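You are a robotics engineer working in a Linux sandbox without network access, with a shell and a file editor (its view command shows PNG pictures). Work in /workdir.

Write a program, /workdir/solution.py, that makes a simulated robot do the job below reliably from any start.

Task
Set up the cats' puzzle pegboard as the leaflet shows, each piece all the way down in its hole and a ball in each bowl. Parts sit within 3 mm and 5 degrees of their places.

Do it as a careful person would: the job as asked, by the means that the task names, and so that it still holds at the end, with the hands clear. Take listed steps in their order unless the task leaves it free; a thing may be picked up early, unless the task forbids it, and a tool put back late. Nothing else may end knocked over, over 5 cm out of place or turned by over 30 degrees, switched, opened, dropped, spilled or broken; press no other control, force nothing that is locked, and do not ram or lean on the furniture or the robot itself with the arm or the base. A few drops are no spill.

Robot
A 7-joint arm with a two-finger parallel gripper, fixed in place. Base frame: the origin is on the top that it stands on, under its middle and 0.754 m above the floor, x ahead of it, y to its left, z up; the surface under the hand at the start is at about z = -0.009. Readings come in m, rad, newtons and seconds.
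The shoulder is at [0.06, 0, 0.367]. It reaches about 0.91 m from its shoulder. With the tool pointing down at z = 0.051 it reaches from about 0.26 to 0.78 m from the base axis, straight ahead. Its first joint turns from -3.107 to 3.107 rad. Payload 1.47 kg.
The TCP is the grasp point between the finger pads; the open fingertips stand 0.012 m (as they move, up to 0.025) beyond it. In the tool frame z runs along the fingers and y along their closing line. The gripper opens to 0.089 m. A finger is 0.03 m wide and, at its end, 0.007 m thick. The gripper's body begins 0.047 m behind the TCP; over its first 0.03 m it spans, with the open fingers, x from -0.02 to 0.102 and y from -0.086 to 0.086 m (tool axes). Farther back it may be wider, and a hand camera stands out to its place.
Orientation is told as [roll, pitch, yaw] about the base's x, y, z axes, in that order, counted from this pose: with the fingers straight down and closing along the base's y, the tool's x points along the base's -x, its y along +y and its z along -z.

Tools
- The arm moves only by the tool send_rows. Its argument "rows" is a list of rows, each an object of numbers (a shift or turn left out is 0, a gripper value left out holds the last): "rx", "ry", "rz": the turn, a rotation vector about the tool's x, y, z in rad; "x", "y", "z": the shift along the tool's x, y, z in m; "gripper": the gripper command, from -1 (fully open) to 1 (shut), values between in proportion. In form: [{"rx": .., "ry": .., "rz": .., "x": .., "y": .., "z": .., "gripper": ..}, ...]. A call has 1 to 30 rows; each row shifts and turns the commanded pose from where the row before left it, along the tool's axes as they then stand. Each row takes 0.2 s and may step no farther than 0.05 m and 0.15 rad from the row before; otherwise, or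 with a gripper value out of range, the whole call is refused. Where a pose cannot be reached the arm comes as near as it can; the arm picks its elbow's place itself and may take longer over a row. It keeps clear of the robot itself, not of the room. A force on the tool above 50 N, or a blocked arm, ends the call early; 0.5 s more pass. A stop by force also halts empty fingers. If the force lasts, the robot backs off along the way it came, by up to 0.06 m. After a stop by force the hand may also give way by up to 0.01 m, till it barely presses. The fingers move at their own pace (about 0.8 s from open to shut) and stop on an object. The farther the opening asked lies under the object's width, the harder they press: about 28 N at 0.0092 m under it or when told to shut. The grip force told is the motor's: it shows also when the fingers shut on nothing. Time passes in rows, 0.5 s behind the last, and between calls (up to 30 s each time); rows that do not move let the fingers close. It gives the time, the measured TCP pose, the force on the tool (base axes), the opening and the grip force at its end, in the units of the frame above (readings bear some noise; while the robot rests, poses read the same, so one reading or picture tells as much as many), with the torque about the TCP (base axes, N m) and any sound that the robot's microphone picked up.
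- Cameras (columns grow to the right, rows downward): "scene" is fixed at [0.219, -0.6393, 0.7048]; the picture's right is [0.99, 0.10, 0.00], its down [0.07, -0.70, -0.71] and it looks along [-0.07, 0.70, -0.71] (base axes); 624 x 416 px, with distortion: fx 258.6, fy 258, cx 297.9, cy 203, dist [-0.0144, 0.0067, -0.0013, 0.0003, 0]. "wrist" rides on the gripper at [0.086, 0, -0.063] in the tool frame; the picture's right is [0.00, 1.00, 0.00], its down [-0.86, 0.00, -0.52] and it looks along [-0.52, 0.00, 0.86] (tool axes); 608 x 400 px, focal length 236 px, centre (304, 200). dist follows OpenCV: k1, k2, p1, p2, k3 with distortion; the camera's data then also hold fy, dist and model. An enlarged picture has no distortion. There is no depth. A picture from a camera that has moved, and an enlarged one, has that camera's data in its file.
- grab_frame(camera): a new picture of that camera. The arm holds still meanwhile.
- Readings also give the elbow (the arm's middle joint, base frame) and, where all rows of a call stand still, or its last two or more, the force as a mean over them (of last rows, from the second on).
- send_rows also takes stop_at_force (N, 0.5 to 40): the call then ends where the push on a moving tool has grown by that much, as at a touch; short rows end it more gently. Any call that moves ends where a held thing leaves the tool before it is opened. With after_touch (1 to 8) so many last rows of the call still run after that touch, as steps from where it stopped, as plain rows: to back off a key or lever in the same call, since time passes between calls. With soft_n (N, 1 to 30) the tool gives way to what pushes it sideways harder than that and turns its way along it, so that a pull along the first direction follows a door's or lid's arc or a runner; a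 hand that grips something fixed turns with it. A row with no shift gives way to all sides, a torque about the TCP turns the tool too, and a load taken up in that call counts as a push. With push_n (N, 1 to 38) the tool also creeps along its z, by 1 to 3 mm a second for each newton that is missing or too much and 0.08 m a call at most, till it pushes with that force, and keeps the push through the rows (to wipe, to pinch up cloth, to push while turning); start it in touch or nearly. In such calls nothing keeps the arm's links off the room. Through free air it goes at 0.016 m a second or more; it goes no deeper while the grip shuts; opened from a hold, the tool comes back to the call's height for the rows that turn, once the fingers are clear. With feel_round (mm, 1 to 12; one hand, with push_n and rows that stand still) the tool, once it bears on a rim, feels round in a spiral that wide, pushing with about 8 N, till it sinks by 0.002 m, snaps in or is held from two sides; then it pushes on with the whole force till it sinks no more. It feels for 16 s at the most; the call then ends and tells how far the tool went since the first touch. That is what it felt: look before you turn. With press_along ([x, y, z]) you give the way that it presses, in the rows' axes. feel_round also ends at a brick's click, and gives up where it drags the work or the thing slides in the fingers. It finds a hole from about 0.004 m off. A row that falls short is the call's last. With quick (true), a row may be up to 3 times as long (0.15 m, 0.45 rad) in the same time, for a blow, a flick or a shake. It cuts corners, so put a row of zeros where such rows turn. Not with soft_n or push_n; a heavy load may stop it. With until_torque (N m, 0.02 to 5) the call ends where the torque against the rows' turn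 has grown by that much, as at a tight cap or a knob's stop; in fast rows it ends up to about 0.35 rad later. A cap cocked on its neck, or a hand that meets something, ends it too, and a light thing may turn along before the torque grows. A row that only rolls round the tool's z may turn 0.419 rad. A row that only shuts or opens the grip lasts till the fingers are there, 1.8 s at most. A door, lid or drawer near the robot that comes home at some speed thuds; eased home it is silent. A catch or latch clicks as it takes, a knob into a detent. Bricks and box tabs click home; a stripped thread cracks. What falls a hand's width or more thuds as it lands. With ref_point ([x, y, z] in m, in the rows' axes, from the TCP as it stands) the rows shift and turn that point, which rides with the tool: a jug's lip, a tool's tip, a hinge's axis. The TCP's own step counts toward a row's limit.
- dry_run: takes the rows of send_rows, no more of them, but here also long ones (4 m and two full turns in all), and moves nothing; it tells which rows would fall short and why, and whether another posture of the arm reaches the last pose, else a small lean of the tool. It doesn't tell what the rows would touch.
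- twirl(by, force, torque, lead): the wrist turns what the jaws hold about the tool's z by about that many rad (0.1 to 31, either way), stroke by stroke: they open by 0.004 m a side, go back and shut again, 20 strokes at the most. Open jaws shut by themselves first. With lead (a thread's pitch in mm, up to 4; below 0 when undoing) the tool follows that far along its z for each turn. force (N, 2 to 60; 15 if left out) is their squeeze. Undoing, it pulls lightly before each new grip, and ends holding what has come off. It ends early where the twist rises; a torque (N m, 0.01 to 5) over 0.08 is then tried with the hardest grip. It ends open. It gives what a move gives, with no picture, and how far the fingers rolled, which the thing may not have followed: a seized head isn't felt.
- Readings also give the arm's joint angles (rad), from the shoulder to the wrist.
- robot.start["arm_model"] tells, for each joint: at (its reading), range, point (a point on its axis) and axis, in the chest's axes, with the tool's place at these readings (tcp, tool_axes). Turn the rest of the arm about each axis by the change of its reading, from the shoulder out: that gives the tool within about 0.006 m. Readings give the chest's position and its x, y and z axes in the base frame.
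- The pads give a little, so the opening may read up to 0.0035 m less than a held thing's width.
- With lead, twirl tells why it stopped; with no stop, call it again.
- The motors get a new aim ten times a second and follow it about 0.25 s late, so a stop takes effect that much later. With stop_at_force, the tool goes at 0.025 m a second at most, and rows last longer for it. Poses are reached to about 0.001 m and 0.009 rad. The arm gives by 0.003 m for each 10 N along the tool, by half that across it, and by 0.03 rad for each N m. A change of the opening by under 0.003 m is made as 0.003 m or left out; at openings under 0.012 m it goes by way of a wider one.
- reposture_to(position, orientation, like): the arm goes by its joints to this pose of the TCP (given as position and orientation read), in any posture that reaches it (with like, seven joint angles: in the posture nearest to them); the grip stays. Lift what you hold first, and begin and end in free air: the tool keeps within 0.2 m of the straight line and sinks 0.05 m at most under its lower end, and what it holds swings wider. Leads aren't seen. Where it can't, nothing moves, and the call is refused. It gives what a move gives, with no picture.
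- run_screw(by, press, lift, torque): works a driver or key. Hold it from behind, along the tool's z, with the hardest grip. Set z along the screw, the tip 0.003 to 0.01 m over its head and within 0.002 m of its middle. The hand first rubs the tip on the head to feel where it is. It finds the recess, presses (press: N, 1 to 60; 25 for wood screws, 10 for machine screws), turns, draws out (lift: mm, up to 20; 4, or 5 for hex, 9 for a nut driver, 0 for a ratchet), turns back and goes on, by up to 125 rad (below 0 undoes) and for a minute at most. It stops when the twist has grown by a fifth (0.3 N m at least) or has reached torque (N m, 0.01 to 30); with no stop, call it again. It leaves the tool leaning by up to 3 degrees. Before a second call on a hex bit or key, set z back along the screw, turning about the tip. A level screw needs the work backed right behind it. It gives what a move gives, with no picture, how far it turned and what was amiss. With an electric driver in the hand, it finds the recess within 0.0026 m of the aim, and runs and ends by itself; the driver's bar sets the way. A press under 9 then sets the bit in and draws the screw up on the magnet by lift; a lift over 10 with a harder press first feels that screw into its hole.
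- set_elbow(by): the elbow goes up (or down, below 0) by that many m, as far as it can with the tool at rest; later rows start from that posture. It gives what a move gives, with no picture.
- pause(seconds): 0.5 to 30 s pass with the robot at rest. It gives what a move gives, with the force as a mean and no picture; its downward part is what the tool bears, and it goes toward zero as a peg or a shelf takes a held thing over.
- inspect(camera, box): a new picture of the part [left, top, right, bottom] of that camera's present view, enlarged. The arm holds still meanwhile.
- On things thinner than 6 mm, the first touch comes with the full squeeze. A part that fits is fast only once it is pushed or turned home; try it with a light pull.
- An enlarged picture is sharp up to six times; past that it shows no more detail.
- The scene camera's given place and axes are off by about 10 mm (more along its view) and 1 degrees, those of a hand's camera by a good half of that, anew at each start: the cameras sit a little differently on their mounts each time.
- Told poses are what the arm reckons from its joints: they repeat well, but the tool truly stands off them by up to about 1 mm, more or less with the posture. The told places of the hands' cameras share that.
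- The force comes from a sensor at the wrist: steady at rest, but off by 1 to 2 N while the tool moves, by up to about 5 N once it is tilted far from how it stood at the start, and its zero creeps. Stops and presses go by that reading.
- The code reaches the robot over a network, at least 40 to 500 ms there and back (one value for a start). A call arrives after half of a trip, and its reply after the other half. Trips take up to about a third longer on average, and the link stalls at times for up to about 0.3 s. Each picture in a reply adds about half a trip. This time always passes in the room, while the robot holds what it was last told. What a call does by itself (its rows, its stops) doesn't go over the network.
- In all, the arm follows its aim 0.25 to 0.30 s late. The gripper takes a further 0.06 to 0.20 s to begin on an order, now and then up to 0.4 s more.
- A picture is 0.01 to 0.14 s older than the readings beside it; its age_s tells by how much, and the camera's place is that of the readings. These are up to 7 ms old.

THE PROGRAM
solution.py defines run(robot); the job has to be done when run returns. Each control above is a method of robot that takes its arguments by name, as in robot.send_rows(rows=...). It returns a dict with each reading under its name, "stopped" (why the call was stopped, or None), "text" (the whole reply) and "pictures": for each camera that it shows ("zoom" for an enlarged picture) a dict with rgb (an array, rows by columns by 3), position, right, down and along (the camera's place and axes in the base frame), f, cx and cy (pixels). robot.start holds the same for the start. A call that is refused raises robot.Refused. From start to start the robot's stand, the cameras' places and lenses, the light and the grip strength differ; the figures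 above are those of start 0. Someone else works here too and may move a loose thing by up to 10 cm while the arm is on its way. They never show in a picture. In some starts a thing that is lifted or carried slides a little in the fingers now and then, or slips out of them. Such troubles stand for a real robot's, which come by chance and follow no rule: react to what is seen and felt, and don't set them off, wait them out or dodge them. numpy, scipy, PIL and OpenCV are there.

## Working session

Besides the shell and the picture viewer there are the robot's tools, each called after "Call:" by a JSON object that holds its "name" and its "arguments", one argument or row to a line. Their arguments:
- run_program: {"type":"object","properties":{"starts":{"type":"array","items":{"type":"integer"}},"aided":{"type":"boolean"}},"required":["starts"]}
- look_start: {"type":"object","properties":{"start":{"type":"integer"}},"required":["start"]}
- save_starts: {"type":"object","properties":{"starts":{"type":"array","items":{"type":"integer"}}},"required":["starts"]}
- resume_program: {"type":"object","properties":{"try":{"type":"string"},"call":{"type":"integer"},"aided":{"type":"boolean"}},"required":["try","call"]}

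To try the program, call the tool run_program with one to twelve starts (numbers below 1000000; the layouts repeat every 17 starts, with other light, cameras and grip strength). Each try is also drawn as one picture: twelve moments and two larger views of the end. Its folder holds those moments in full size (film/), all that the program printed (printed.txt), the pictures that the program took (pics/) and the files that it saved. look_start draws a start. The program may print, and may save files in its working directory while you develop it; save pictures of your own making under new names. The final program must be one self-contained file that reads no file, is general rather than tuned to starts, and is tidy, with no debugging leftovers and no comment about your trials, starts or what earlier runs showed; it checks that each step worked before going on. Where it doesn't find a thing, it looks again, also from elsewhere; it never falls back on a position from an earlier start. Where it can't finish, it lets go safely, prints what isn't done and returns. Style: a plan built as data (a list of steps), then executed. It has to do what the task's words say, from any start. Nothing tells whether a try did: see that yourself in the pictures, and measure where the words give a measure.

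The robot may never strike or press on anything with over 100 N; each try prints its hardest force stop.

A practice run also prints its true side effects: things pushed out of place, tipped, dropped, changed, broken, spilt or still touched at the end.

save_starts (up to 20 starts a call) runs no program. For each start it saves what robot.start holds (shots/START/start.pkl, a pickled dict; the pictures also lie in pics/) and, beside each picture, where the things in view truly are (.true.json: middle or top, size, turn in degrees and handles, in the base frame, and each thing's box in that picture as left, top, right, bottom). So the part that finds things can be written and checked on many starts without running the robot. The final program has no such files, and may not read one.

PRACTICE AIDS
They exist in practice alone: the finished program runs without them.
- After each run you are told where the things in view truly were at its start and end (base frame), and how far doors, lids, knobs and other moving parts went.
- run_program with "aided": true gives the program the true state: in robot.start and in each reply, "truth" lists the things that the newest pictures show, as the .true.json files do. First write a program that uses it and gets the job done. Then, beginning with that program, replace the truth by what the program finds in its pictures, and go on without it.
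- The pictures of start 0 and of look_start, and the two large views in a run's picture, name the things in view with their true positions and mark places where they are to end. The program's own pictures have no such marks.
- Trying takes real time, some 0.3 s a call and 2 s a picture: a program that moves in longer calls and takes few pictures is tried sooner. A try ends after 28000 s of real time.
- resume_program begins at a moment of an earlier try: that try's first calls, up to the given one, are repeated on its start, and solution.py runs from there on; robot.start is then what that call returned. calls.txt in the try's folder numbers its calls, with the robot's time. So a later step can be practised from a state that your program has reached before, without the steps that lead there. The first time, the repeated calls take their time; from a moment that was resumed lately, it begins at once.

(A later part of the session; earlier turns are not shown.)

```bash
cd /workdir && wc -l src/*.py && cat src/10_models.py src/20_arm.py
```

```text
  331 src/10_models.py
  114 src/20_arm.py
  205 src/30_board.py
  171 src/40_pieces.py
  113 src/45_leaflet.py
  150 src/50_plan.py
  206 src/55_grasp.py
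  410 src/60_job.py
 1700 total
"""Sets up the cats' puzzle pegboard as its leaflet shows.

The hand camera is calibrated on the board's holes and then reads the leaflet's plan view.
That gives a list of steps, each a set of places to fill. Every piece is found by its colour
and outline, measured again in the fingers, eased into its hole by touch and checked by sight.
Poses are 4 x 4 matrices in the base frame; lengths are in metres.
"""
import itertools
from collections import Counter
from dataclasses import dataclass, field, replace
from functools import cached_property, lru_cache

import cv2
import numpy as np
from scipy.ndimage import gaussian_filter1d, map_coordinates
from scipy.optimize import least_squares
from scipy.spatial import ConvexHull
from scipy.spatial.transform import Rotation

# ---------------------------------------------------------------- geometry

MM = 0.001
X, Y, Z = np.eye(3)
norm = np.linalg.norm


def turn(vector):
    return cv2.Rodrigues(np.array(vector, float))[0]


def turn_vector(rotation):
    return Rotation.from_matrix(rotation).as_rotvec()


def turn_between(a, b):
    """The smallest turn, as a vector, that takes the unit vector a to the unit vector b."""
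    axis = np.cross(a, b)
    if norm(axis) < 1e-9:
        return np.zeros(3) if a @ b > 0 else np.pi * unit(np.cross(a, a + X + 2 * Y))
    return unit(axis) * np.arctan2(norm(axis), a @ b)


def unit(vector):
    return vector / max(norm(vector), 1e-12)


def wrap(angle):
    return (angle + np.pi) % (2 * np.pi) - np.pi


def frame(position=(0, 0, 0), rotation=np.eye(3)):
    pose = np.eye(4)
    pose[:3, :3], pose[:3, 3] = rotation, position
    return pose


def inverse(pose):
    return frame(-pose[:3, :3].T @ pose[:3, 3], pose[:3, :3].T)


def apply(pose, points):
    return np.asarray(points) @ pose[:3, :3].T + pose[:3, 3]


def shifted(pose, shift):
    return frame(pose[:3, 3] + shift, pose[:3, :3])


def nudged(pose, change):
    """The pose shifted and turned along its own axes by six numbers."""
    return pose @ frame(change[:3], turn(change[3:6]))


def apart(a, b):
    """Distance and angle between two poses."""
    return norm(a[:3, 3] - b[:3, 3]), norm(turn_vector(a[:3, :3].T @ b[:3, :3]))


def box(xs, ys, zs):
    return np.array(list(itertools.product(xs, ys, zs)), float)


def box_distance(points, low, high):
    beyond = np.maximum(np.asarray(low) - points, points - np.asarray(high))
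    return norm(np.maximum(beyond, 0), axis=-1) + np.minimum(beyond.max(axis=-1), 0)


def lathe(profile, x=0.0, sides=32):
    """Corners of a round convex part, from (radius, height) pairs in millimetres."""
    angles = np.arange(sides) * 2 * np.pi / sides
    return MM * np.array([(x + r * np.cos(a), r * np.sin(a), z) for r, z in profile for a in angles])


def faces(corners):
    """The planes that bound a convex part, as outward normal and offset."""
    return np.unique(ConvexHull(corners).equations.round(5), axis=0)


def pierced(planes, start, ends):
    """Which of the lines from one start to these ends pass through a convex part."""
    a, b = planes[:, :3] @ start + planes[:, 3], ends @ planes[:, :3].T + planes[:, 3]
    crossing = a / np.where(a == b, 1e-12, a - b)
    return np.where(a >= b, crossing, 0).max(axis=1, initial=0) < np.where(a < b, crossing, 1).min(axis=1, initial=1)


def surface_points(corners, spacing):
    """Points spread over the surface of a convex part."""
    points = [corners]
    for a, b, c in corners[ConvexHull(corners).simplices]:
        n = int(max(norm(b - a), norm(c - a), norm(c - b)) / spacing) + 1
        i, j = np.nonzero(np.add.outer(np.arange(n + 1), np.arange(n + 1)) <= n)
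        points.append(a + np.outer(i / n, b - a) + np.outer(j / n, c - a))
    points = np.vstack(points)
    points = points[np.argsort(-norm(points - corners.mean(axis=0), axis=1))]
    return points[np.unique(np.round(points / spacing), axis=0, return_index=True)[1]]


# ---------------------------------------------------------------- the kit

PITCH = 0.04
COLUMNS, ROWS = 8, 5
# The board's frame lies on its top, amid the holes, with y pointing away from the paw stripe.
HOLES = PITCH * box(np.arange(COLUMNS) - 3.5, np.arange(ROWS) - 2, [0])
BOARD_LOW, BOARD_HIGH = np.array([-0.17, -0.124, -0.016]), np.array([0.17, 0.11, 0.0])
STRIPE_Y = -0.111
ROUGH_LEVEL = 0.018
PEG_LENGTH = 0.012
BALL_RADIUS, BALL_IN_BOWL = 0.015, 0.031
PEG = [(4, 0), (5, 1.5), (5, 12)]
# The leaflet's frame is that of the board in its plan view.
PRINT_SCALE = 0.399
LEAFLET_LOW, LEAFLET_HIGH = (-0.345, -0.08, -0.3), (0.093, 0.243, 0.006)


@dataclass(frozen=True)
class Colour:
    """A range of hue (degrees) and saturation, in a picture that is balanced on the cream board."""
    hue: float
    tolerance: float
    palest: float
    deepest: float = 1.1


CREAM = np.array([1.0, 0.97, 0.895])
ORANGE, BLUE, GREEN, YELLOW = Colour(23, 10, 0.64), Colour(220, 20, 0.3), Colour(108, 32, 0.24), Colour(47, 9, 0.56)
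RED, TEAL, PINK, PURPLE = Colour(2, 10, 0.53), Colour(172, 28, 0.25), Colour(346, 18, 0.2, 0.6), Colour(275, 25, 0.25)


class Kind:
    """A sort of piece, made of convex parts. Its frame has z up and lies level with the peg's foot.

    The waist is the straight band that the fingers take: its width, lowest and highest level.
    """

    def __init__(self, name, colour, painted, pegs=(0.0,), waist=None, unpainted=()):
        self.name, self.colour, self.pegs, self.waist = name, colour, pegs, waist
        self.is_long = len(pegs) > 1
        self.painted = list(painted)
        self.parts = self.painted + list(unpainted)
        self.corners = np.vstack(self.parts)
        self.low, self.high = self.corners.min(axis=0), self.corners.max(axis=0)
        self.middle = (self.low + self.high) / 2
        self.size = norm(self.corners - self.middle, axis=1).max()
        self.planes = [faces(part) for part in self.parts]

    @cached_property
    def points(self):
        points = np.vstack([surface_points(part, 0.005) for part in self.parts])
        return points[np.unique(np.round(points / 0.004), axis=0, return_index=True)[1]]

    @cached_property
    def core(self):
        """Points well inside the painted parts."""
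        return np.vstack([0.7 * surface_points(part, 0.008) + 0.3 * part.mean(axis=0) for part in self.painted])

    @cached_property
    def rests(self):
        """The different poses in which the piece can lie on level ground."""
        volumes = [ConvexHull(part).volume for part in self.parts]
        weight = np.average([part.mean(axis=0) for part in self.parts], axis=0, weights=volumes)
        hull, rests = faces(self.corners), []
        for plane in hull[np.argsort(-hull @ np.r_[weight, 1])]:
            down = plane[:3]
            stable = (hull @ np.r_[weight - (plane @ np.r_[weight, 1]) * down, 1]).max() < 0.0003
            if stable and all(abs(down[2] + rest[2, 2]) > 0.15 for rest in rests):
                rests.append(frame(-plane[3] * Z, turn(turn_between(unit(down), -Z))))
        return rests

    def distance(self, points):
        """Least distance from points in the piece's frame to the piece; exact only close by."""
        rough = box_distance(points, self.low, self.high)
        near = points[rough < 0.012]
        if not len(near):
            return rough.min(initial=1.0)
        return min((near @ planes[:, :3].T + planes[:, 3]).max(axis=1).min() for planes in self.planes)


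def chained(sections):
    """Convex parts between successive cross-sections (in millimetres), standing on two pegs."""
    return [MM * np.vstack(pair) for pair in zip(sections, sections[1:])] + [lathe(PEG, x, 16) for x in (-40, 40)]


def rib_wave(x):
    return 0.004 * np.sin(2 * np.pi * x / PITCH)


TUNNEL = Kind("arched tunnel", ORANGE, chained([
    [(a * np.cos(t), y, 12 + b * np.sin(t)) for a, b in ((46, 48), (34, 43)) for y in (-20, 20)]
    for t in np.linspace(0, np.pi, 17)]), pegs=(-PITCH, PITCH))
RIB = Kind("wavy rib", BLUE, chained([
    box([x], rib_wave(x * MM) / MM + np.array([-6, 6]), (12, 40))
    for x in range(-50, 51, 5)]), pegs=(-PITCH, PITCH))
TALL_CONE = Kind("tall cone", GREEN, [lathe([(11, 12), (11, 36), (7.3, 64), (5, 68)]), lathe(PEG)],
                 waist=(0.022, 0.012, 0.036))
SHORT_CONE = Kind("short cone", YELLOW, [lathe([(11, 12), (11, 30), (7.5, 40), (5, 44)]), lathe(PEG)],
                  waist=(0.022, 0.012, 0.030))
TOADSTOOL = Kind("toadstool peg", RED, [lathe([(20, 38), (20, 49), (15, 56), (6, 60)])],
                 waist=(0.040, 0.038, 0.049), unpainted=[lathe([(10, 12), (10, 38)]), lathe(PEG)])
BOWL = Kind("paw bowl", TEAL, [lathe([(18, 15.5), (27, 29.5), (27, 46)]), lathe([(18, 12), (18, 15.5)]), lathe(PEG)],
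            waist=(0.054, 0.030, 0.046))
BALL = Kind("rattle ball", PINK, [lathe([(15 * np.sin(t), 15 * np.cos(t)) for t in np.linspace(0.1, np.pi - 0.1, 15)])],
            pegs=())
KINDS = (TUNNEL, RIB, TALL_CONE, SHORT_CONE, TOADSTOOL, BOWL, BALL)
COLLAR = Kind("collar", None, [lathe([(11, 0), (11, 12)], sides=16)])
BOARD = Kind("pegboard", None, [box(*zip(BOARD_LOW, BOARD_HIGH))])


@dataclass(eq=False)
class Piece:
    kind: Kind
    pose: np.ndarray
    failures: int = 0

    @property
    def middle(self):
        return apply(self.pose, self.kind.middle)

    @property
    def is_upright(self):
        return self.pose[2, 2] > 0.995


# ---------------------------------------------------------------- the robot's build

SHOULDER = np.array([0.06, 0.0, 0.367])
UPPER_ARM, FOREARM, WRIST_TO_TCP = np.array([0.0525, 0.293]), np.array([-0.0775, 0.3425]), (0.076, 0.2468)
PLATE_LOW, PLATE_HIGH = (-0.16, -0.13, 0.07), (0.14, 0.13, 0.102)
POINTING_DOWN = np.diag([-1.0, 1.0, -1.0])
CAMERA_OUTWARD = np.diag([1.0, -1.0, -1.0])
CAMERA_MOUNT = frame((0.087, 0.0, -0.063), turn(-0.543 * Y) @ turn(np.pi / 2 * Z))
FULL_OPENING = 0.0888
PAD_HALF_WIDTH, PAD_LENGTH = 0.015, 0.036


def bearing_of(point):
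    return np.arctan2(point[1], point[0] - SHOULDER[0])


def fingertip(gap):
    """How far the fingertips stand beyond the TCP at this opening."""
    return np.sqrt(0.055 ** 2 - (gap / 2 - 0.009) ** 2) - 0.030


def finger_parts(gap):
    """Convex parts of both fingers in the tool frame; the two pads come first."""
    h, t = gap / 2, fingertip(gap)
    swing = np.arcsin((h - 0.009) / 0.055) + 0.466
    knuckle = (0.035 + 0.058 * np.sin(swing), -0.091 + 0.058 * np.cos(swing))
    outlines = [
        (0.0155, [(h, t), (h + 0.007, t), (h + 0.007, t - 0.042), (h, t - 0.042)]),
        (0.010, [(h + 0.007, t - 0.008), (h + 0.013, t - 0.008), (h + 0.013, t - 0.042), (h + 0.007, t - 0.042)]),
        (0.015, [(h + 0.004, t - 0.042), (h + 0.017, t - 0.039), (h + 0.034, t - 0.057), (0.035, -0.06), (0.016, -0.06)]),
        (0.008, [(h + 0.026, t - 0.054), knuckle, (0.05, -0.1), (0.035, -0.06)])]
    return [np.array([(x, side * y, z) for x in (-half, half) for y, z in outline])
            for half, outline in outlines for side in (-1, 1)]


@lru_cache(maxsize=None)
def finger_faces(gap_mm):
    return [faces(part) for part in finger_parts(gap_mm * MM)]


@lru_cache(maxsize=None)
def housing_points():
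    body = np.vstack([box((-x, x), (-y, y), [z]) for x, y, z in
                      ((0.02, 0.048, -0.047), (0.027, 0.053, -0.06), (0.038, 0.052, -0.15))])
    camera = apply(CAMERA_MOUNT, box((-0.018, 0.018), (-0.017, 0.017), (-0.028, 0.004)))
    bracket = np.vstack([box([x], (-0.007, 0.007), (z - 0.008, z + 0.008)) for x, z in ((0.03, -0.125), (0.09, -0.08))])
    parts = [body, bracket, box((-0.056, -0.03), (-0.016, 0.016), (-0.125, -0.078)),
             lathe([(42, -150), (46, -280)], sides=16)]
    return np.vstack([surface_points(part, 0.012) for part in parts] + [surface_points(camera, 0.007)])


@lru_cache(maxsize=None)
def hand_points(gap_mm, pads=True):
    """Surface points of the whole hand in the tool frame."""
    fingers = finger_parts(gap_mm * MM)[0 if pads else 2:]
    return np.vstack([surface_points(part, 0.006) for part in fingers] + [housing_points()])


def posture(tool):
    """The arm's easiest way to hold this tool pose as (strain, wrist centre, last joint), or None."""
    last = np.linspace(-2.9, 2.9, 117)
    cos, sin = np.cos(last)[:, None], np.sin(last)[:, None]
    x, y, z, tcp = tool[:3].T
    bend_axis = -sin * x - cos * y
    wrist = tcp + WRIST_TO_TCP[0] * (sin * y - cos * x) - WRIST_TO_TCP[1] * z
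    span = norm(wrist - SHOULDER, axis=1)
    ahead = (wrist - SHOULDER) / span[:, None]
    a, b = norm(UPPER_ARM), norm(FOREARM)
    droop = np.arccos(np.clip((span ** 2 + b * b - a * a) / (2 * span * b), -1, 1)) - np.arctan2(*FOREARM)
    along = np.sum(ahead * bend_axis, axis=1)
    across = bend_axis - along[:, None] * ahead
    length = np.maximum(norm(across, axis=1), 1e-9)
    across /= length[:, None]
    share = -along / np.tan(droop) / length
    below = share[:, None] * across + np.sqrt(np.maximum(1 - share ** 2, 0))[:, None] * np.cross(across, ahead)
    level = np.cross(Z, ahead)
    swivel = np.arccos(np.clip(np.sum(np.cross(ahead, below) * level, axis=1) / norm(level, axis=1), -1, 1))
    forearm = np.cos(droop)[:, None] * ahead + np.sin(droop)[:, None] * below
    bend = np.arctan2(np.sum(np.cross(forearm, z) * bend_axis, axis=1), forearm @ z)
    possible = ((span > 0.142) & (span < a + b - 0.001) & (abs(share) < 1) & (swivel < 0.9)
                & (bend > -1.45) & (bend < 2.6) & (norm((wrist - SHOULDER)[:, :2], axis=1) > 0.11))
    if not possible.any():
        return None
    strain = (0.5 * swivel ** 2 + 15 * np.maximum(span - 0.625, 0) + 15 * np.maximum(0.17 - span, 0)
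              + 0.5 * np.maximum(abs(last) - 2.0, 0) + 0.02 * abs(last))
    best = np.argmin(np.where(possible, strain, np.inf))
    return strain[best], wrist[best], last[best]


# ---------------------------------------------------------------- moving the arm

class Setback(Exception):
    """Something did not go as planned; the message says what."""


def grip_command(gap):
    return float(np.clip(1 - 2 * gap / FULL_OPENING, -1, 1))


class Arm:
    """Moves the tool through poses and keeps track of the pose that is commanded."""

    def __init__(self, robot):
        self.robot = robot
        self.reading = robot.start
        self.goal = self.pose

    @property
    def pose(self):
        rotation = Rotation.from_euler("xyz", self.reading["orientation"]).as_matrix()
        return frame(self.reading["position"], rotation @ POINTING_DOWN)

    @property
    def gap(self):
        return min(max(self.reading["finger_gap"], 0.0), FULL_OPENING)

    @property
    def force(self):
        return np.array(self.reading.get("mean force", self.reading["wrist_force"]))

    def rows(self, poses, step, swing):
        """Rows that lead straight from pose to pose, each with the pose at its end."""
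        rows, here = [], self.goal
        for pose in poses:
            shift, twist = pose[:3, 3] - here[:3, 3], turn_vector(here[:3, :3].T @ pose[:3, :3])
            count = int(max(norm(shift) / step, norm(twist) / swing)) + 1
            for _ in range(count):
                change = np.r_[here[:3, :3].T @ shift, twist] / count
                here = nudged(here, change)
                rows.append((dict(zip(("x", "y", "z", "rx", "ry", "rz"), change.tolist())), here))
        return rows

    def can_follow(self, poses, gap=None):
        rows = [row for row, _ in self.rows(poses, 1.0, 1.0)]
        if len(rows) > 30:
            return self.can_follow(poses[::-2][::-1], gap)
        if gap is not None:
            rows[0]["gripper"] = grip_command(gap)
        try:
            text = self.robot.dry_run(rows=rows)["text"]
            if "fall short" in text: dbg("dry", len(rows), text)  #DBG
            return "fall short" not in text
        except self.robot.Refused as e:
            dbg("dry refused", e)  #DBG
            return False

    def follow(self, poses, step=0.04, swing=0.14, **options):
        """Goes through the poses; tells whether the last one was reached without a stop."""
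        rows = self.rows(poses, step, swing)
        for first in range(0, len(rows), 30):
            batch = rows[first:first + 30]
            self.reading = self.robot.send_rows(rows=[row for row, _ in batch], **options)
            self.goal = batch[-1][1]
            distance, angle = apart(self.goal, self.pose)
            if self.reading["stopped"] or distance > 0.002 or angle > 0.02:
                self.goal = self.pose
            if self.reading["stopped"] or distance > 0.005 or angle > 0.04:
                if "as much as" not in str(self.reading["stopped"]): dbg("short", round(distance * 1000, 1), round(angle, 3), self.reading["stopped"])  #DBG
                return False
        return True

    def settle(self, pose, point=(0, 0, 0)):
        """Trims the command until a point of the tool stands about where this pose puts it."""
        for _ in range(3):
            miss = apply(pose, point) - apply(self.pose, point)
            twist = turn_vector(pose[:3, :3] @ self.pose[:3, :3].T)
            twist *= norm(twist) > 0.011
            if norm(miss * (1, 1, 0.5)) < 0.0008 and not twist.any():
                break
            rotation = turn(0.8 * twist) @ self.goal[:3, :3]
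            self.follow([frame(apply(self.goal, point) + 0.8 * miss - rotation @ point, rotation)], 0.005, stop_at_force=6)

    def feel_down(self):
        """Bears down lightly and feels round in a small spiral until the tool sinks."""
        down = self.goal[:3, :3].T @ -Z
        self.reading = self.robot.send_rows(rows=[{"x": 0.0}] * 3, push_n=8, feel_round=2, press_along=down.tolist())
        self.goal = self.pose

    def grip(self, gap):
        self.reading = self.robot.send_rows(rows=[{"gripper": grip_command(gap)}] + [{"x": 0.0}] * 3)

    def raise_elbow(self):
        try:
            self.reading = self.robot.set_elbow(by=0.2)
        except self.robot.Refused:
            return
        self.goal = self.pose

    def unwind(self, pose):
        """Goes by the joints to a pose in free air, with the elbow up and the wrist untwisted."""
        bearing = np.arctan2(pose[1, 3], pose[0, 3] - SHOULDER[0])
        like = [float(bearing), -0.4, 0.0, 2.5, 0.0, 1.0, float(posture(pose)[2])]
        orientation = Rotation.from_matrix(pose[:3, :3] @ POINTING_DOWN).as_euler("xyz")
        try:
            self.reading = self.robot.reposture_to(position=pose[:3, 3].tolist(), orientation=orientation.tolist(), like=like)
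        except self.robot.Refused as e:
            dbg("unwind refused", e)  #DBG
            return False
        arrived = apart(pose, self.pose)[0] < 0.005
        self.goal = pose if arrived else self.pose
        return arrived
```

```bash
cd /workdir && cat src/60_job.py
```

```text
# ---------------------------------------------------------------- looking around

class Lookout:
    """Moves the hand through free air and keeps the world up to date from its camera."""

    def __init__(self, robot):
        self.robot = robot
        self.arm = Arm(robot)
        self.world = None
        self.correction = np.zeros(6)
        self.white = self.plan_view = None
        self.stock = Counter()

    def view(self):
        picture = self.robot.grab_frame(camera="wrist")["pictures"]["wrist"]
        return View(picture, self.correction, self.arm.pose, self.arm.gap, self.white)

    def zoom(self, view, pixels, border):
        """An enlarged picture of the part of the present view that holds these pixels."""
        size = np.array(view.shape[::-1])
        low, high = np.clip((pixels.min(axis=0) - border, pixels.max(axis=0) + border), 0, size)
        extent = size * max(((high - low) / size).max(), 0.2)
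        corner = np.clip((low + high - extent) / 2, 0, size - extent)
        reply = self.robot.inspect(camera="wrist", box=np.r_[corner, corner + extent].round().astype(int).tolist())
        return View(reply["pictures"]["zoom"], self.correction, self.arm.pose, self.arm.gap, self.white)

    def can_follow(self, way, gap=None):
        if self.arm.can_follow(way, gap):
            return True
        self.arm.raise_elbow()
        return self.arm.can_follow(way, gap)

    def travel(self, pose):
        """Takes the empty hand to a pose by a free way; tells whether it got there."""
        way = route(self.world, self.arm.goal, pose, hand_points(round(self.arm.gap / MM)))
        return way is not None and self.can_follow(way) and self.arm.follow(way)

    def look(self, target, distance, direction=-Z, spin=0.0):
        """A picture of a point from about this distance and direction, or None where the arm gets none."""
        for pose in itertools.islice(viewpoints(self.world, target, distance, direction, spin), 12):
            if self.travel(pose):
                if self.arm.gap < FULL_OPENING - 0.005:
                    self.arm.grip(FULL_OPENING)
                return self.view()
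        dbg("no view", target, distance)  #DBG
        return None

    def rise(self, bearing):
        """Brings the hand high above the table, with the wrist untwisted."""
        self.arm.follow([shifted(self.arm.goal, max(0.40 - self.arm.goal[2, 3], 0) * Z)])
        return any(self.arm.unwind(from_polar(bearing, radius, 0.38)) for radius in (0.33, 0.40, 0.47))

    def locate_board(self):
        """Finds the board with the hand camera, beginning where the scene camera shows it."""
        hint, _ = find_board(View(self.robot.start["pictures"]["scene"]), ROUGH_LEVEL)
        targets = [from_polar(bearing, radius, ROUGH_LEVEL) for radius in (0.3, 0.5) for bearing in (0, -0.8, 0.8, -1.6, 1.6)]
        for target in targets if hint is None else [hint] + targets:
            self.world = World(frame(target[:3, 3]))
            self.rise(bearing_of(target[:3, 3]))
            for spin in (0.0, 0.7, -0.7):
                view = self.look(self.world.board[:3, 3], 0.38, spin=spin)
                board, holes = (None, 0) if view is None else find_board(view, ROUGH_LEVEL)
                if board is None:
                    break
                self.world.board = board
                if holes > len(HOLES) - ROWS:
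                    self.white = board_colour(view, board) / CREAM
                    return
        raise Setback("the pegboard was not found")

    def read_leaflet(self):
        """Looks round the board for the leaflet; gives the places that its plan view shows."""
        for side, (slant, spin) in itertools.product((0, 1.6, -1.6, np.pi), ((0.75, 0), (0.6, 0.8), (0.6, -0.8), (1.0, 0.3))):
            outward = self.world.board[:3, :3] @ turn(side * Z) @ Y
            view = self.look(self.world.board[:3, 3] + 0.27 * outward + 0.06 * Z, 0.42, unit(slant * outward - Z), spin)
            for pixel in [] if view is None else printed_spots(view, self.world.board):
                near = self.zoom(view, pixel[None], (110, 72))
                for rough in largest_drawings(near)[:2]:
                    close = self.zoom(view, view.project(near.on_level(rough, self.world.mat)), 17)
                    for corners in board_drawings(close):
                        places = read_drawing(close, corners)
                        if places:
                            self.plan_view = close, corners
                            self.world.leaflet = drawing_pose(close, corners, self.correction)
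                            dbg("leaflet", (inverse(self.world.board) @ self.world.leaflet)[:3, 2:].T.round(3).tolist(), len(places), round(sum(norm(p.pose - 1) * (i + 1) for i, p in enumerate(places)), 3))  #DBG
                            self.stock = Counter(place.kind for place in places)
                            return places
        raise Setback("the leaflet could not be read")

    def survey(self):
        """Calibrates the hand camera on the board's holes and notes the pieces beside the board."""
        world = self.world
        bearing = bearing_of(world.board[:3, 3])
        views = []
        for distance, spin, slant in ((0.26, -0.8, 0.3), (0.24, -1.9, 0.45), (0.2, -1.5, 0), (0.2, 0, 0.45), (0.2, 1.5, 0), (0.24, 1.9, 0.45)):
            view = self.look(world.board[:3, 3], distance, turn((bearing + spin) * Z) @ turn(slant * Y) @ -Z, spin)
            if view is not None:
                views.append(view)
                world.board, self.correction = calibrate(views, world.board, self.correction)
        if len(views) < 3:
            raise Setback("the pegboard could not be seen from enough sides")
        beside = [view for side in (-1, 1) if (view := self.look(apply(world.board, 0.27 * side * X), 0.28))]
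        world.board, self.correction = calibrate(views + beside, world.board, self.correction)
        world.leaflet = drawing_pose(*self.plan_view, self.correction)
        dbg("leaflet", (inverse(self.world.board) @ self.world.leaflet)[:3, 2:].T.round(3).tolist(), self.white)  #DBG
        for view in beside:
            self.take_in(view)

    def missing(self):
        return self.stock - Counter(piece.kind for piece in self.world.pieces)

    def take_in(self, view, carried=None):
        """Forgets the pieces that a picture shows to be gone, and notes those that it shows anew."""
        world = self.world
        for piece in list(world.pieces):
            if piece is not carried and unit(view.pose[:3, 3] - piece.middle)[2] > 0.6:
                coloured, shown = cover(view, piece.kind, piece.pose, world.without(piece).solids())
                if shown > 0.7 and coloured < 0.3:
                    dbg("gone", piece.kind.name, piece.pose[:3, 3].round(3), coloured, shown)  #DBG
                    world.pieces.remove(piece)
        for kind in self.missing():
            while self.missing()[kind] and (piece := find_piece(view, kind, world)):
                world.pieces.append(piece)
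                if piece.is_upright and world.ground_under(piece.middle) == world.mat:
                    world.collars += [Piece(COLLAR, piece.pose @ frame(x * X)) for x in kind.pegs]

    def search(self, first=None):
        """Looks over the board and all round it until no piece is missing."""
        spots = apply(self.world.board, [(0.27, 0, 0), (0, 0, 0), (-0.27, 0, 0)])
        spots = sorted(spots, key=lambda spot: norm(spot - self.arm.pose[:3, 3]))
        spots += list(apply(self.world.board, box((0.4, 0, -0.4), (-0.22, 0.12), [0])))
        for spot in spots if first is None else [first, first] + spots:
            if self.missing():
                view = self.look(spot, 0.26, spin=-np.copysign(0.7, polar(self.arm.pose)[5]))
                if view is not None:
                    self.take_in(view)

    def measure(self, piece, view):
        """Refits a resting piece in a close view; tells whether it is still about where it was."""
        others = self.world.without(piece).solids()
        slack = (0.005, 0.005, 0, 0, 0, 0.1 * (piece.kind.is_long or not piece.is_upright))
        pose = fit_outline([view], piece.kind, piece.pose, slack, others, reach=0.005)
        sure = quality(view, piece.kind, pose, others)
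        distance, angle = apart(pose, piece.pose)
        dbg("measure", piece.kind.name, round(sure, 2), ((pose - piece.pose)[:2, 3] / MM).round(1), round(angle, 3))  #DBG
        if sure > 0.45:
            piece.pose = pose
        elif piece in self.world.pieces:
            self.world.pieces.remove(piece)
        return sure > 0.45 and distance < 0.005 and angle < 0.08


# ---------------------------------------------------------------- handling the pieces

POISE = 0.003
# How far ahead of or behind its seen place a peg is tried: that is the direction the camera judges worst.
PROBES = MM * np.array([0, 0, 2, -2, 4, -4, 1, -1])


class Handler:
    """Takes a piece to a seat."""

    def __init__(self, lookout):
        self.lookout, self.arm = lookout, lookout.arm
        self.piece = self.grasp = self.held = None

    @property
    def world(self):
        return self.lookout.world

    def choose(self, pieces, seat):
        """The easiest transfer that the arm confirms it can make, or None."""
        search = TransferSearch(self.world, pieces, seat)
        for _ in range(40):
            transfer = search.best()
            if transfer is None:
                break
            pick, drop = transfer.pick, transfer.drop
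            there = route(self.world, self.arm.goal, pick.above, hand_points(round(pick.opening / MM)))
            across = carrying_way(self.world, transfer)
            if there and across and self.lookout.can_follow(there + [pick.tool] + across + [drop.tool, drop.above], drop.opening):
                dbg("transfer", transfer.piece.kind.name, "cost", np.round([transfer.grasp.cost, pick.cost, drop.cost], 2), "pick", polar(pick.tool).round(2), "drop", polar(drop.tool).round(2))  #DBG
                return transfer
            dbg("refused", there is None, across is None, polar(pick.tool).round(2), polar(drop.tool).round(3))  #DBG
            search.refuse(drop if there and self.arm.can_follow(there + [pick.tool], pick.opening) else pick)
        return None

    def pick(self, transfer):
        piece, stand = transfer.piece, transfer.pick
        on_piece = inverse(piece.pose) @ stand.tool
        if self.arm.gap > stand.opening:
            self.arm.grip(stand.opening)
        if not self.lookout.travel(stand.above):
            raise Setback("the hand did not get above it")
        if abs(self.arm.gap - stand.opening) > 0.0015:
            self.arm.grip(stand.opening)
        view = self.lookout.view()
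        if not self.lookout.measure(piece, view):
            raise Setback("it is not where it was seen")
        self.lookout.take_in(view, piece)
        tool = piece.pose @ on_piece
        if not self.arm.follow([shifted(stand.above, (tool - stand.tool)[:3, 3]), tool], step=0.005, stop_at_force=7):
            raise Setback("the fingers met something on their way to it")
        self.arm.settle(tool)
        self.arm.grip(transfer.grasp.width - 0.012)
        dbg("gripped", self.arm.gap, round(transfer.grasp.width, 4), self.arm.reading["finger_force"], self.arm.force, (apply(inverse(self.arm.pose), tool[:3, 3]) / MM).round(1))  #DBG
        self.piece, self.grasp = piece, transfer.grasp
        off = inverse(self.arm.pose) @ tool
        self.held = frame(off[:3, 3] * (1, 0, 1), turn(turn_vector(off[:3, :3]) * Y)) @ inverse(self.grasp.tool)
        self.check_hold()

    def check_hold(self):
        self.piece.pose = self.arm.pose @ self.held
        if abs(self.arm.gap - self.grasp.width) > 0.0055:
            raise Setback("it is not in the fingers")

    def move(self, poses, **options):
        """Moves with the piece; tells whether the last pose was reached."""
        reached = self.arm.follow(poses, **options)
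        self.check_hold()
        return reached

    def carry(self, transfer):
        way = carrying_way(self.world, transfer)
        lifted = shifted(self.arm.goal, (PEG_LENGTH + 0.004) * Z)
        if way is None or not (self.move([lifted], step=0.004) and self.move(way, step=0.025, swing=0.11)):
            raise Setback("it could not be carried over")

    def sight(self, seat, doubtful):
        """Measures the piece in the fingers and the holes around it; gives the seat as seen from here.

        One picture tells little about distance and tilt, so these are changed only where there is reason to.
        """
        kind, tool = self.piece.kind, self.arm.pose
        view = self.lookout.view()
        board = board_as_seen(view, self.world.board)
        close = self.lookout.zoom(view, view.project(apply(self.piece.pose, kind.corners)), 25)
        expected = tool @ self.held
        twist = 0.1 if kind is RIB else 0.01 * kind.is_long
        firm = fit_outline([close], kind, expected, (0.002, 0.001, 0.0001, 0.003, 0.004, twist), about=expected, reach=0.004)
        loose = fit_outline([close], kind, expected, (0.005, 0.001, 0.005, 0.003, 0.2, twist), about=expected, reach=0.01)
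        matches = [agreement(close, kind, pose)[0] for pose in (firm, loose)]
        slid = matches[1] - matches[0] > (-0.03 if doubtful or apart(firm, loose)[1] > 0.07 else 0.12)
        dbg("sight board", (((board @ inverse(self.world.board) @ seat) - seat)[:3, 3] / MM).round(1), *[f"| {((inverse(tool @ self.held) @ p)[:3, 3] / MM).round(1)} {np.degrees(turn_vector((inverse(expected) @ p)[:3, :3])).round(1)} {m:.2f}" for p, m in zip((firm, loose), matches)], "SLID" * bool(slid))  #DBG
        if max(matches) > 0.3:
            self.held = inverse(tool) @ (loose if slid else firm)
        self.check_hold()
        return board @ inverse(self.world.board) @ seat

    def aim(self, seat):
        """The tool pose that stands the held piece on its seat with the least turning."""
        now = self.arm.pose @ self.held
        if self.piece.kind.is_long:
            rotation = min(alike_poses(self.piece.kind, seat), key=lambda pose: apart(pose, now)[1])[:3, :3]
        else:
            rotation = turn(turn_between(now[:3, 2], Z)) @ now[:3, :3]
        return frame(seat[:3, 3], rotation) @ inverse(self.held)

    def insert(self, seat):
        """Eases the peg down. Where it meets the rim it feels round for the hole, and failing that looks anew."""
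        for attempt, probe in enumerate(PROBES):
            seen = self.sight(seat, doubtful=attempt > 0)
            home = self.aim(seen)
            home = shifted(home, (home @ self.held)[:3, 0] * probe)
            short = release_pose(self.piece.kind, frame(), replace(self.grasp, tool=inverse(self.held)))[2, 3]
            poised = shifted(home, (PEG_LENGTH + POISE) * Z)
            self.move([poised], step=0.005, stop_at_force=6)
            self.arm.settle(poised, self.held[:3, 3])
            def state(): return f"{((home @ self.held)[:3, :3].T @ (self.arm.pose @ self.held - seen)[:3, 3] / MM).round(1)} yaw {np.degrees(turn_vector(self.arm.pose[:3, :3] @ poised[:3, :3].T))[2]:.1f} F{((home @ self.held)[:3, :3].T @ self.arm.force).round(1)}"  #DBG
            s0 = state()  #DBG
            self.move([shifted(self.arm.goal, (short - PEG_LENGTH - POISE - MM) * Z)], step=0.0015, stop_at_force=5)
            dbg("pushed", s0, "->", state(), "short", round(short / MM, 1))  #DBG
            if self.piece.pose[2, 3] - seen[2, 3] > min(short + 0.0025, 0.008):
                self.arm.feel_down()
                self.check_hold()
                dbg("felt", state())  #DBG
            if self.piece.pose[2, 3] - seen[2, 3] < min(short + 0.005, 0.008):
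                return
            self.move([shifted(self.arm.goal, (home[2, 3] + PEG_LENGTH + 2 * POISE - self.arm.pose[2, 3]) * Z)], step=0.004)
        raise Setback("its peg did not find the hole")

    def lower_ball(self, transfer):
        self.move([transfer.drop.tool], step=0.003, stop_at_force=4)
        if apart(self.arm.pose, transfer.drop.tool)[0] > 0.008:
            raise Setback("it did not get down to its bowl")

    def let_go(self, opening=None):
        """Opens a little and draws the hand away."""
        self.arm.grip(self.arm.gap + 0.008 if opening is None else opening)
        points = hand_points(round(self.arm.gap / MM))
        above = way_out(self.world, self.arm.goal, points, [self.piece])
        self.piece = self.grasp = self.held = None
        self.arm.follow([self.arm.goal @ frame(-0.07 * Z) if above is None else above], step=0.012)

    def set_down(self):
        """Lowers whatever the fingers hold until it rests, and lets go."""
        if self.piece is not None and self.arm.gap > self.grasp.width - 0.009:
            height = apply(self.arm.pose, hand_points(round(self.arm.gap / MM)))[:, 2].min() - self.world.mat
            self.arm.follow([shifted(self.arm.goal, -height * Z)], step=0.003, stop_at_force=4)
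        if self.piece in self.world.pieces:
            self.world.pieces.remove(self.piece)
        self.let_go(None if self.grasp is None else max(self.arm.gap, self.grasp.width) + 0.008)

    def bring(self, transfer, seat):
        self.pick(transfer)
        self.carry(transfer)
        if transfer.piece.kind is BALL:
            self.lower_ball(transfer)
        else:
            self.insert(seat)
        self.let_go(transfer.drop.opening)
        transfer.piece.pose = seat


# ---------------------------------------------------------------- the job

@dataclass
class Step:
    title: str
    places: list


def build_plan(places):
    """The leaflet's steps in their order, each with the places that it fills."""
    stages = [("tunnel and ribs", (TUNNEL, RIB)), ("cones", (TALL_CONE, SHORT_CONE)),
              ("toadstool and bowls", (TOADSTOOL, BOWL)), ("balls", (BALL,))]
    return [Step(title, [place for kind in kinds for place in places if place.kind is kind]) for title, kinds in stages]


class Job:
    def __init__(self, robot):
        self.lookout = Lookout(robot)
        self.handler = Handler(self.lookout)
        self.places = []

    @property
    def world(self):
        return self.lookout.world

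    def prepare(self):
        self.lookout.locate_board()
        self.places = self.lookout.read_leaflet()
        self.lookout.survey()

    def occupant(self, place):
        """The piece that sits in a place, or None."""
        seat = self.world.board @ place.pose
        for piece in self.world.pieces:
            off = inverse(seat) @ piece.pose
            if piece.kind is place.kind is BALL and norm(off[:3, 3]) < 0.012:
                return piece
            if (piece.kind is place.kind and norm(off[:3, 3]) < 0.003 and piece.is_upright
                    and (not piece.kind.is_long or abs(off[0, 0]) > 0.99)):
                return piece
        return None

    def loose(self, kind):
        placed = [self.occupant(place) for place in self.places]
        return [piece for piece in self.world.pieces if piece.kind is kind and piece not in placed]

    def check(self, piece, place):
        """Looks whether a piece sits all the way down in its place, and notes where it is if not."""
        view = self.lookout.view()
        others = [other for other in self.world.without(piece).solids() if (piece.kind, other.kind) != (BALL, BOWL)]
        seat = board_as_seen(view, self.world.board) @ place.pose
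        slack = (0.004, 0.004, 0.001, 0, 0, 0) if piece.kind is BALL else (0.0001, 0.0001, 0.005, 0, 0, 0)
        pose = fit_outline([view], piece.kind, seat, slack, others)
        sure = quality(view, piece.kind, pose, others)
        dbg("check", str(place), ((pose - seat)[:3, 3] / MM).round(1), round(sure, 2), np.round(cover(view, piece.kind, pose, others), 2))  #DBG
        self.lookout.take_in(view)

    def fill(self, place):
        """One attempt to get a piece into its place."""
        self.lookout.search()
        if self.occupant(place):
            return
        pieces, seat = self.loose(place.kind), self.world.board @ place.pose
        if not pieces:
            raise Setback("no such piece was found")
        transfer = self.handler.choose(pieces, seat)
        if transfer is None:
            raise Setback("no grasp reaches both a piece and its place")
        try:
            self.handler.bring(transfer, seat)
        except Setback:
            transfer.piece.failures += 1
            self.handler.set_down()
            raise
        self.check(transfer.piece, place)

    def carry_out(self, step):
        for _ in range(2):
            for place in step.places:
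                if not self.occupant(place):
                    try:
                        self.fill(place)
                    except Setback as setback:
                        print(f"{place}: {setback}")


def run(robot):
    job = Job(robot)
    try:
        job.prepare()
        for step in build_plan(job.places):
            job.carry_out(step)
        job.lookout.look(job.world.board[:3, 3], 0.3)
    except Setback as setback:
        print(f"Stopped: {setback}")
    print("Not done:", [str(place) for place in job.places if not job.occupant(place)])
```

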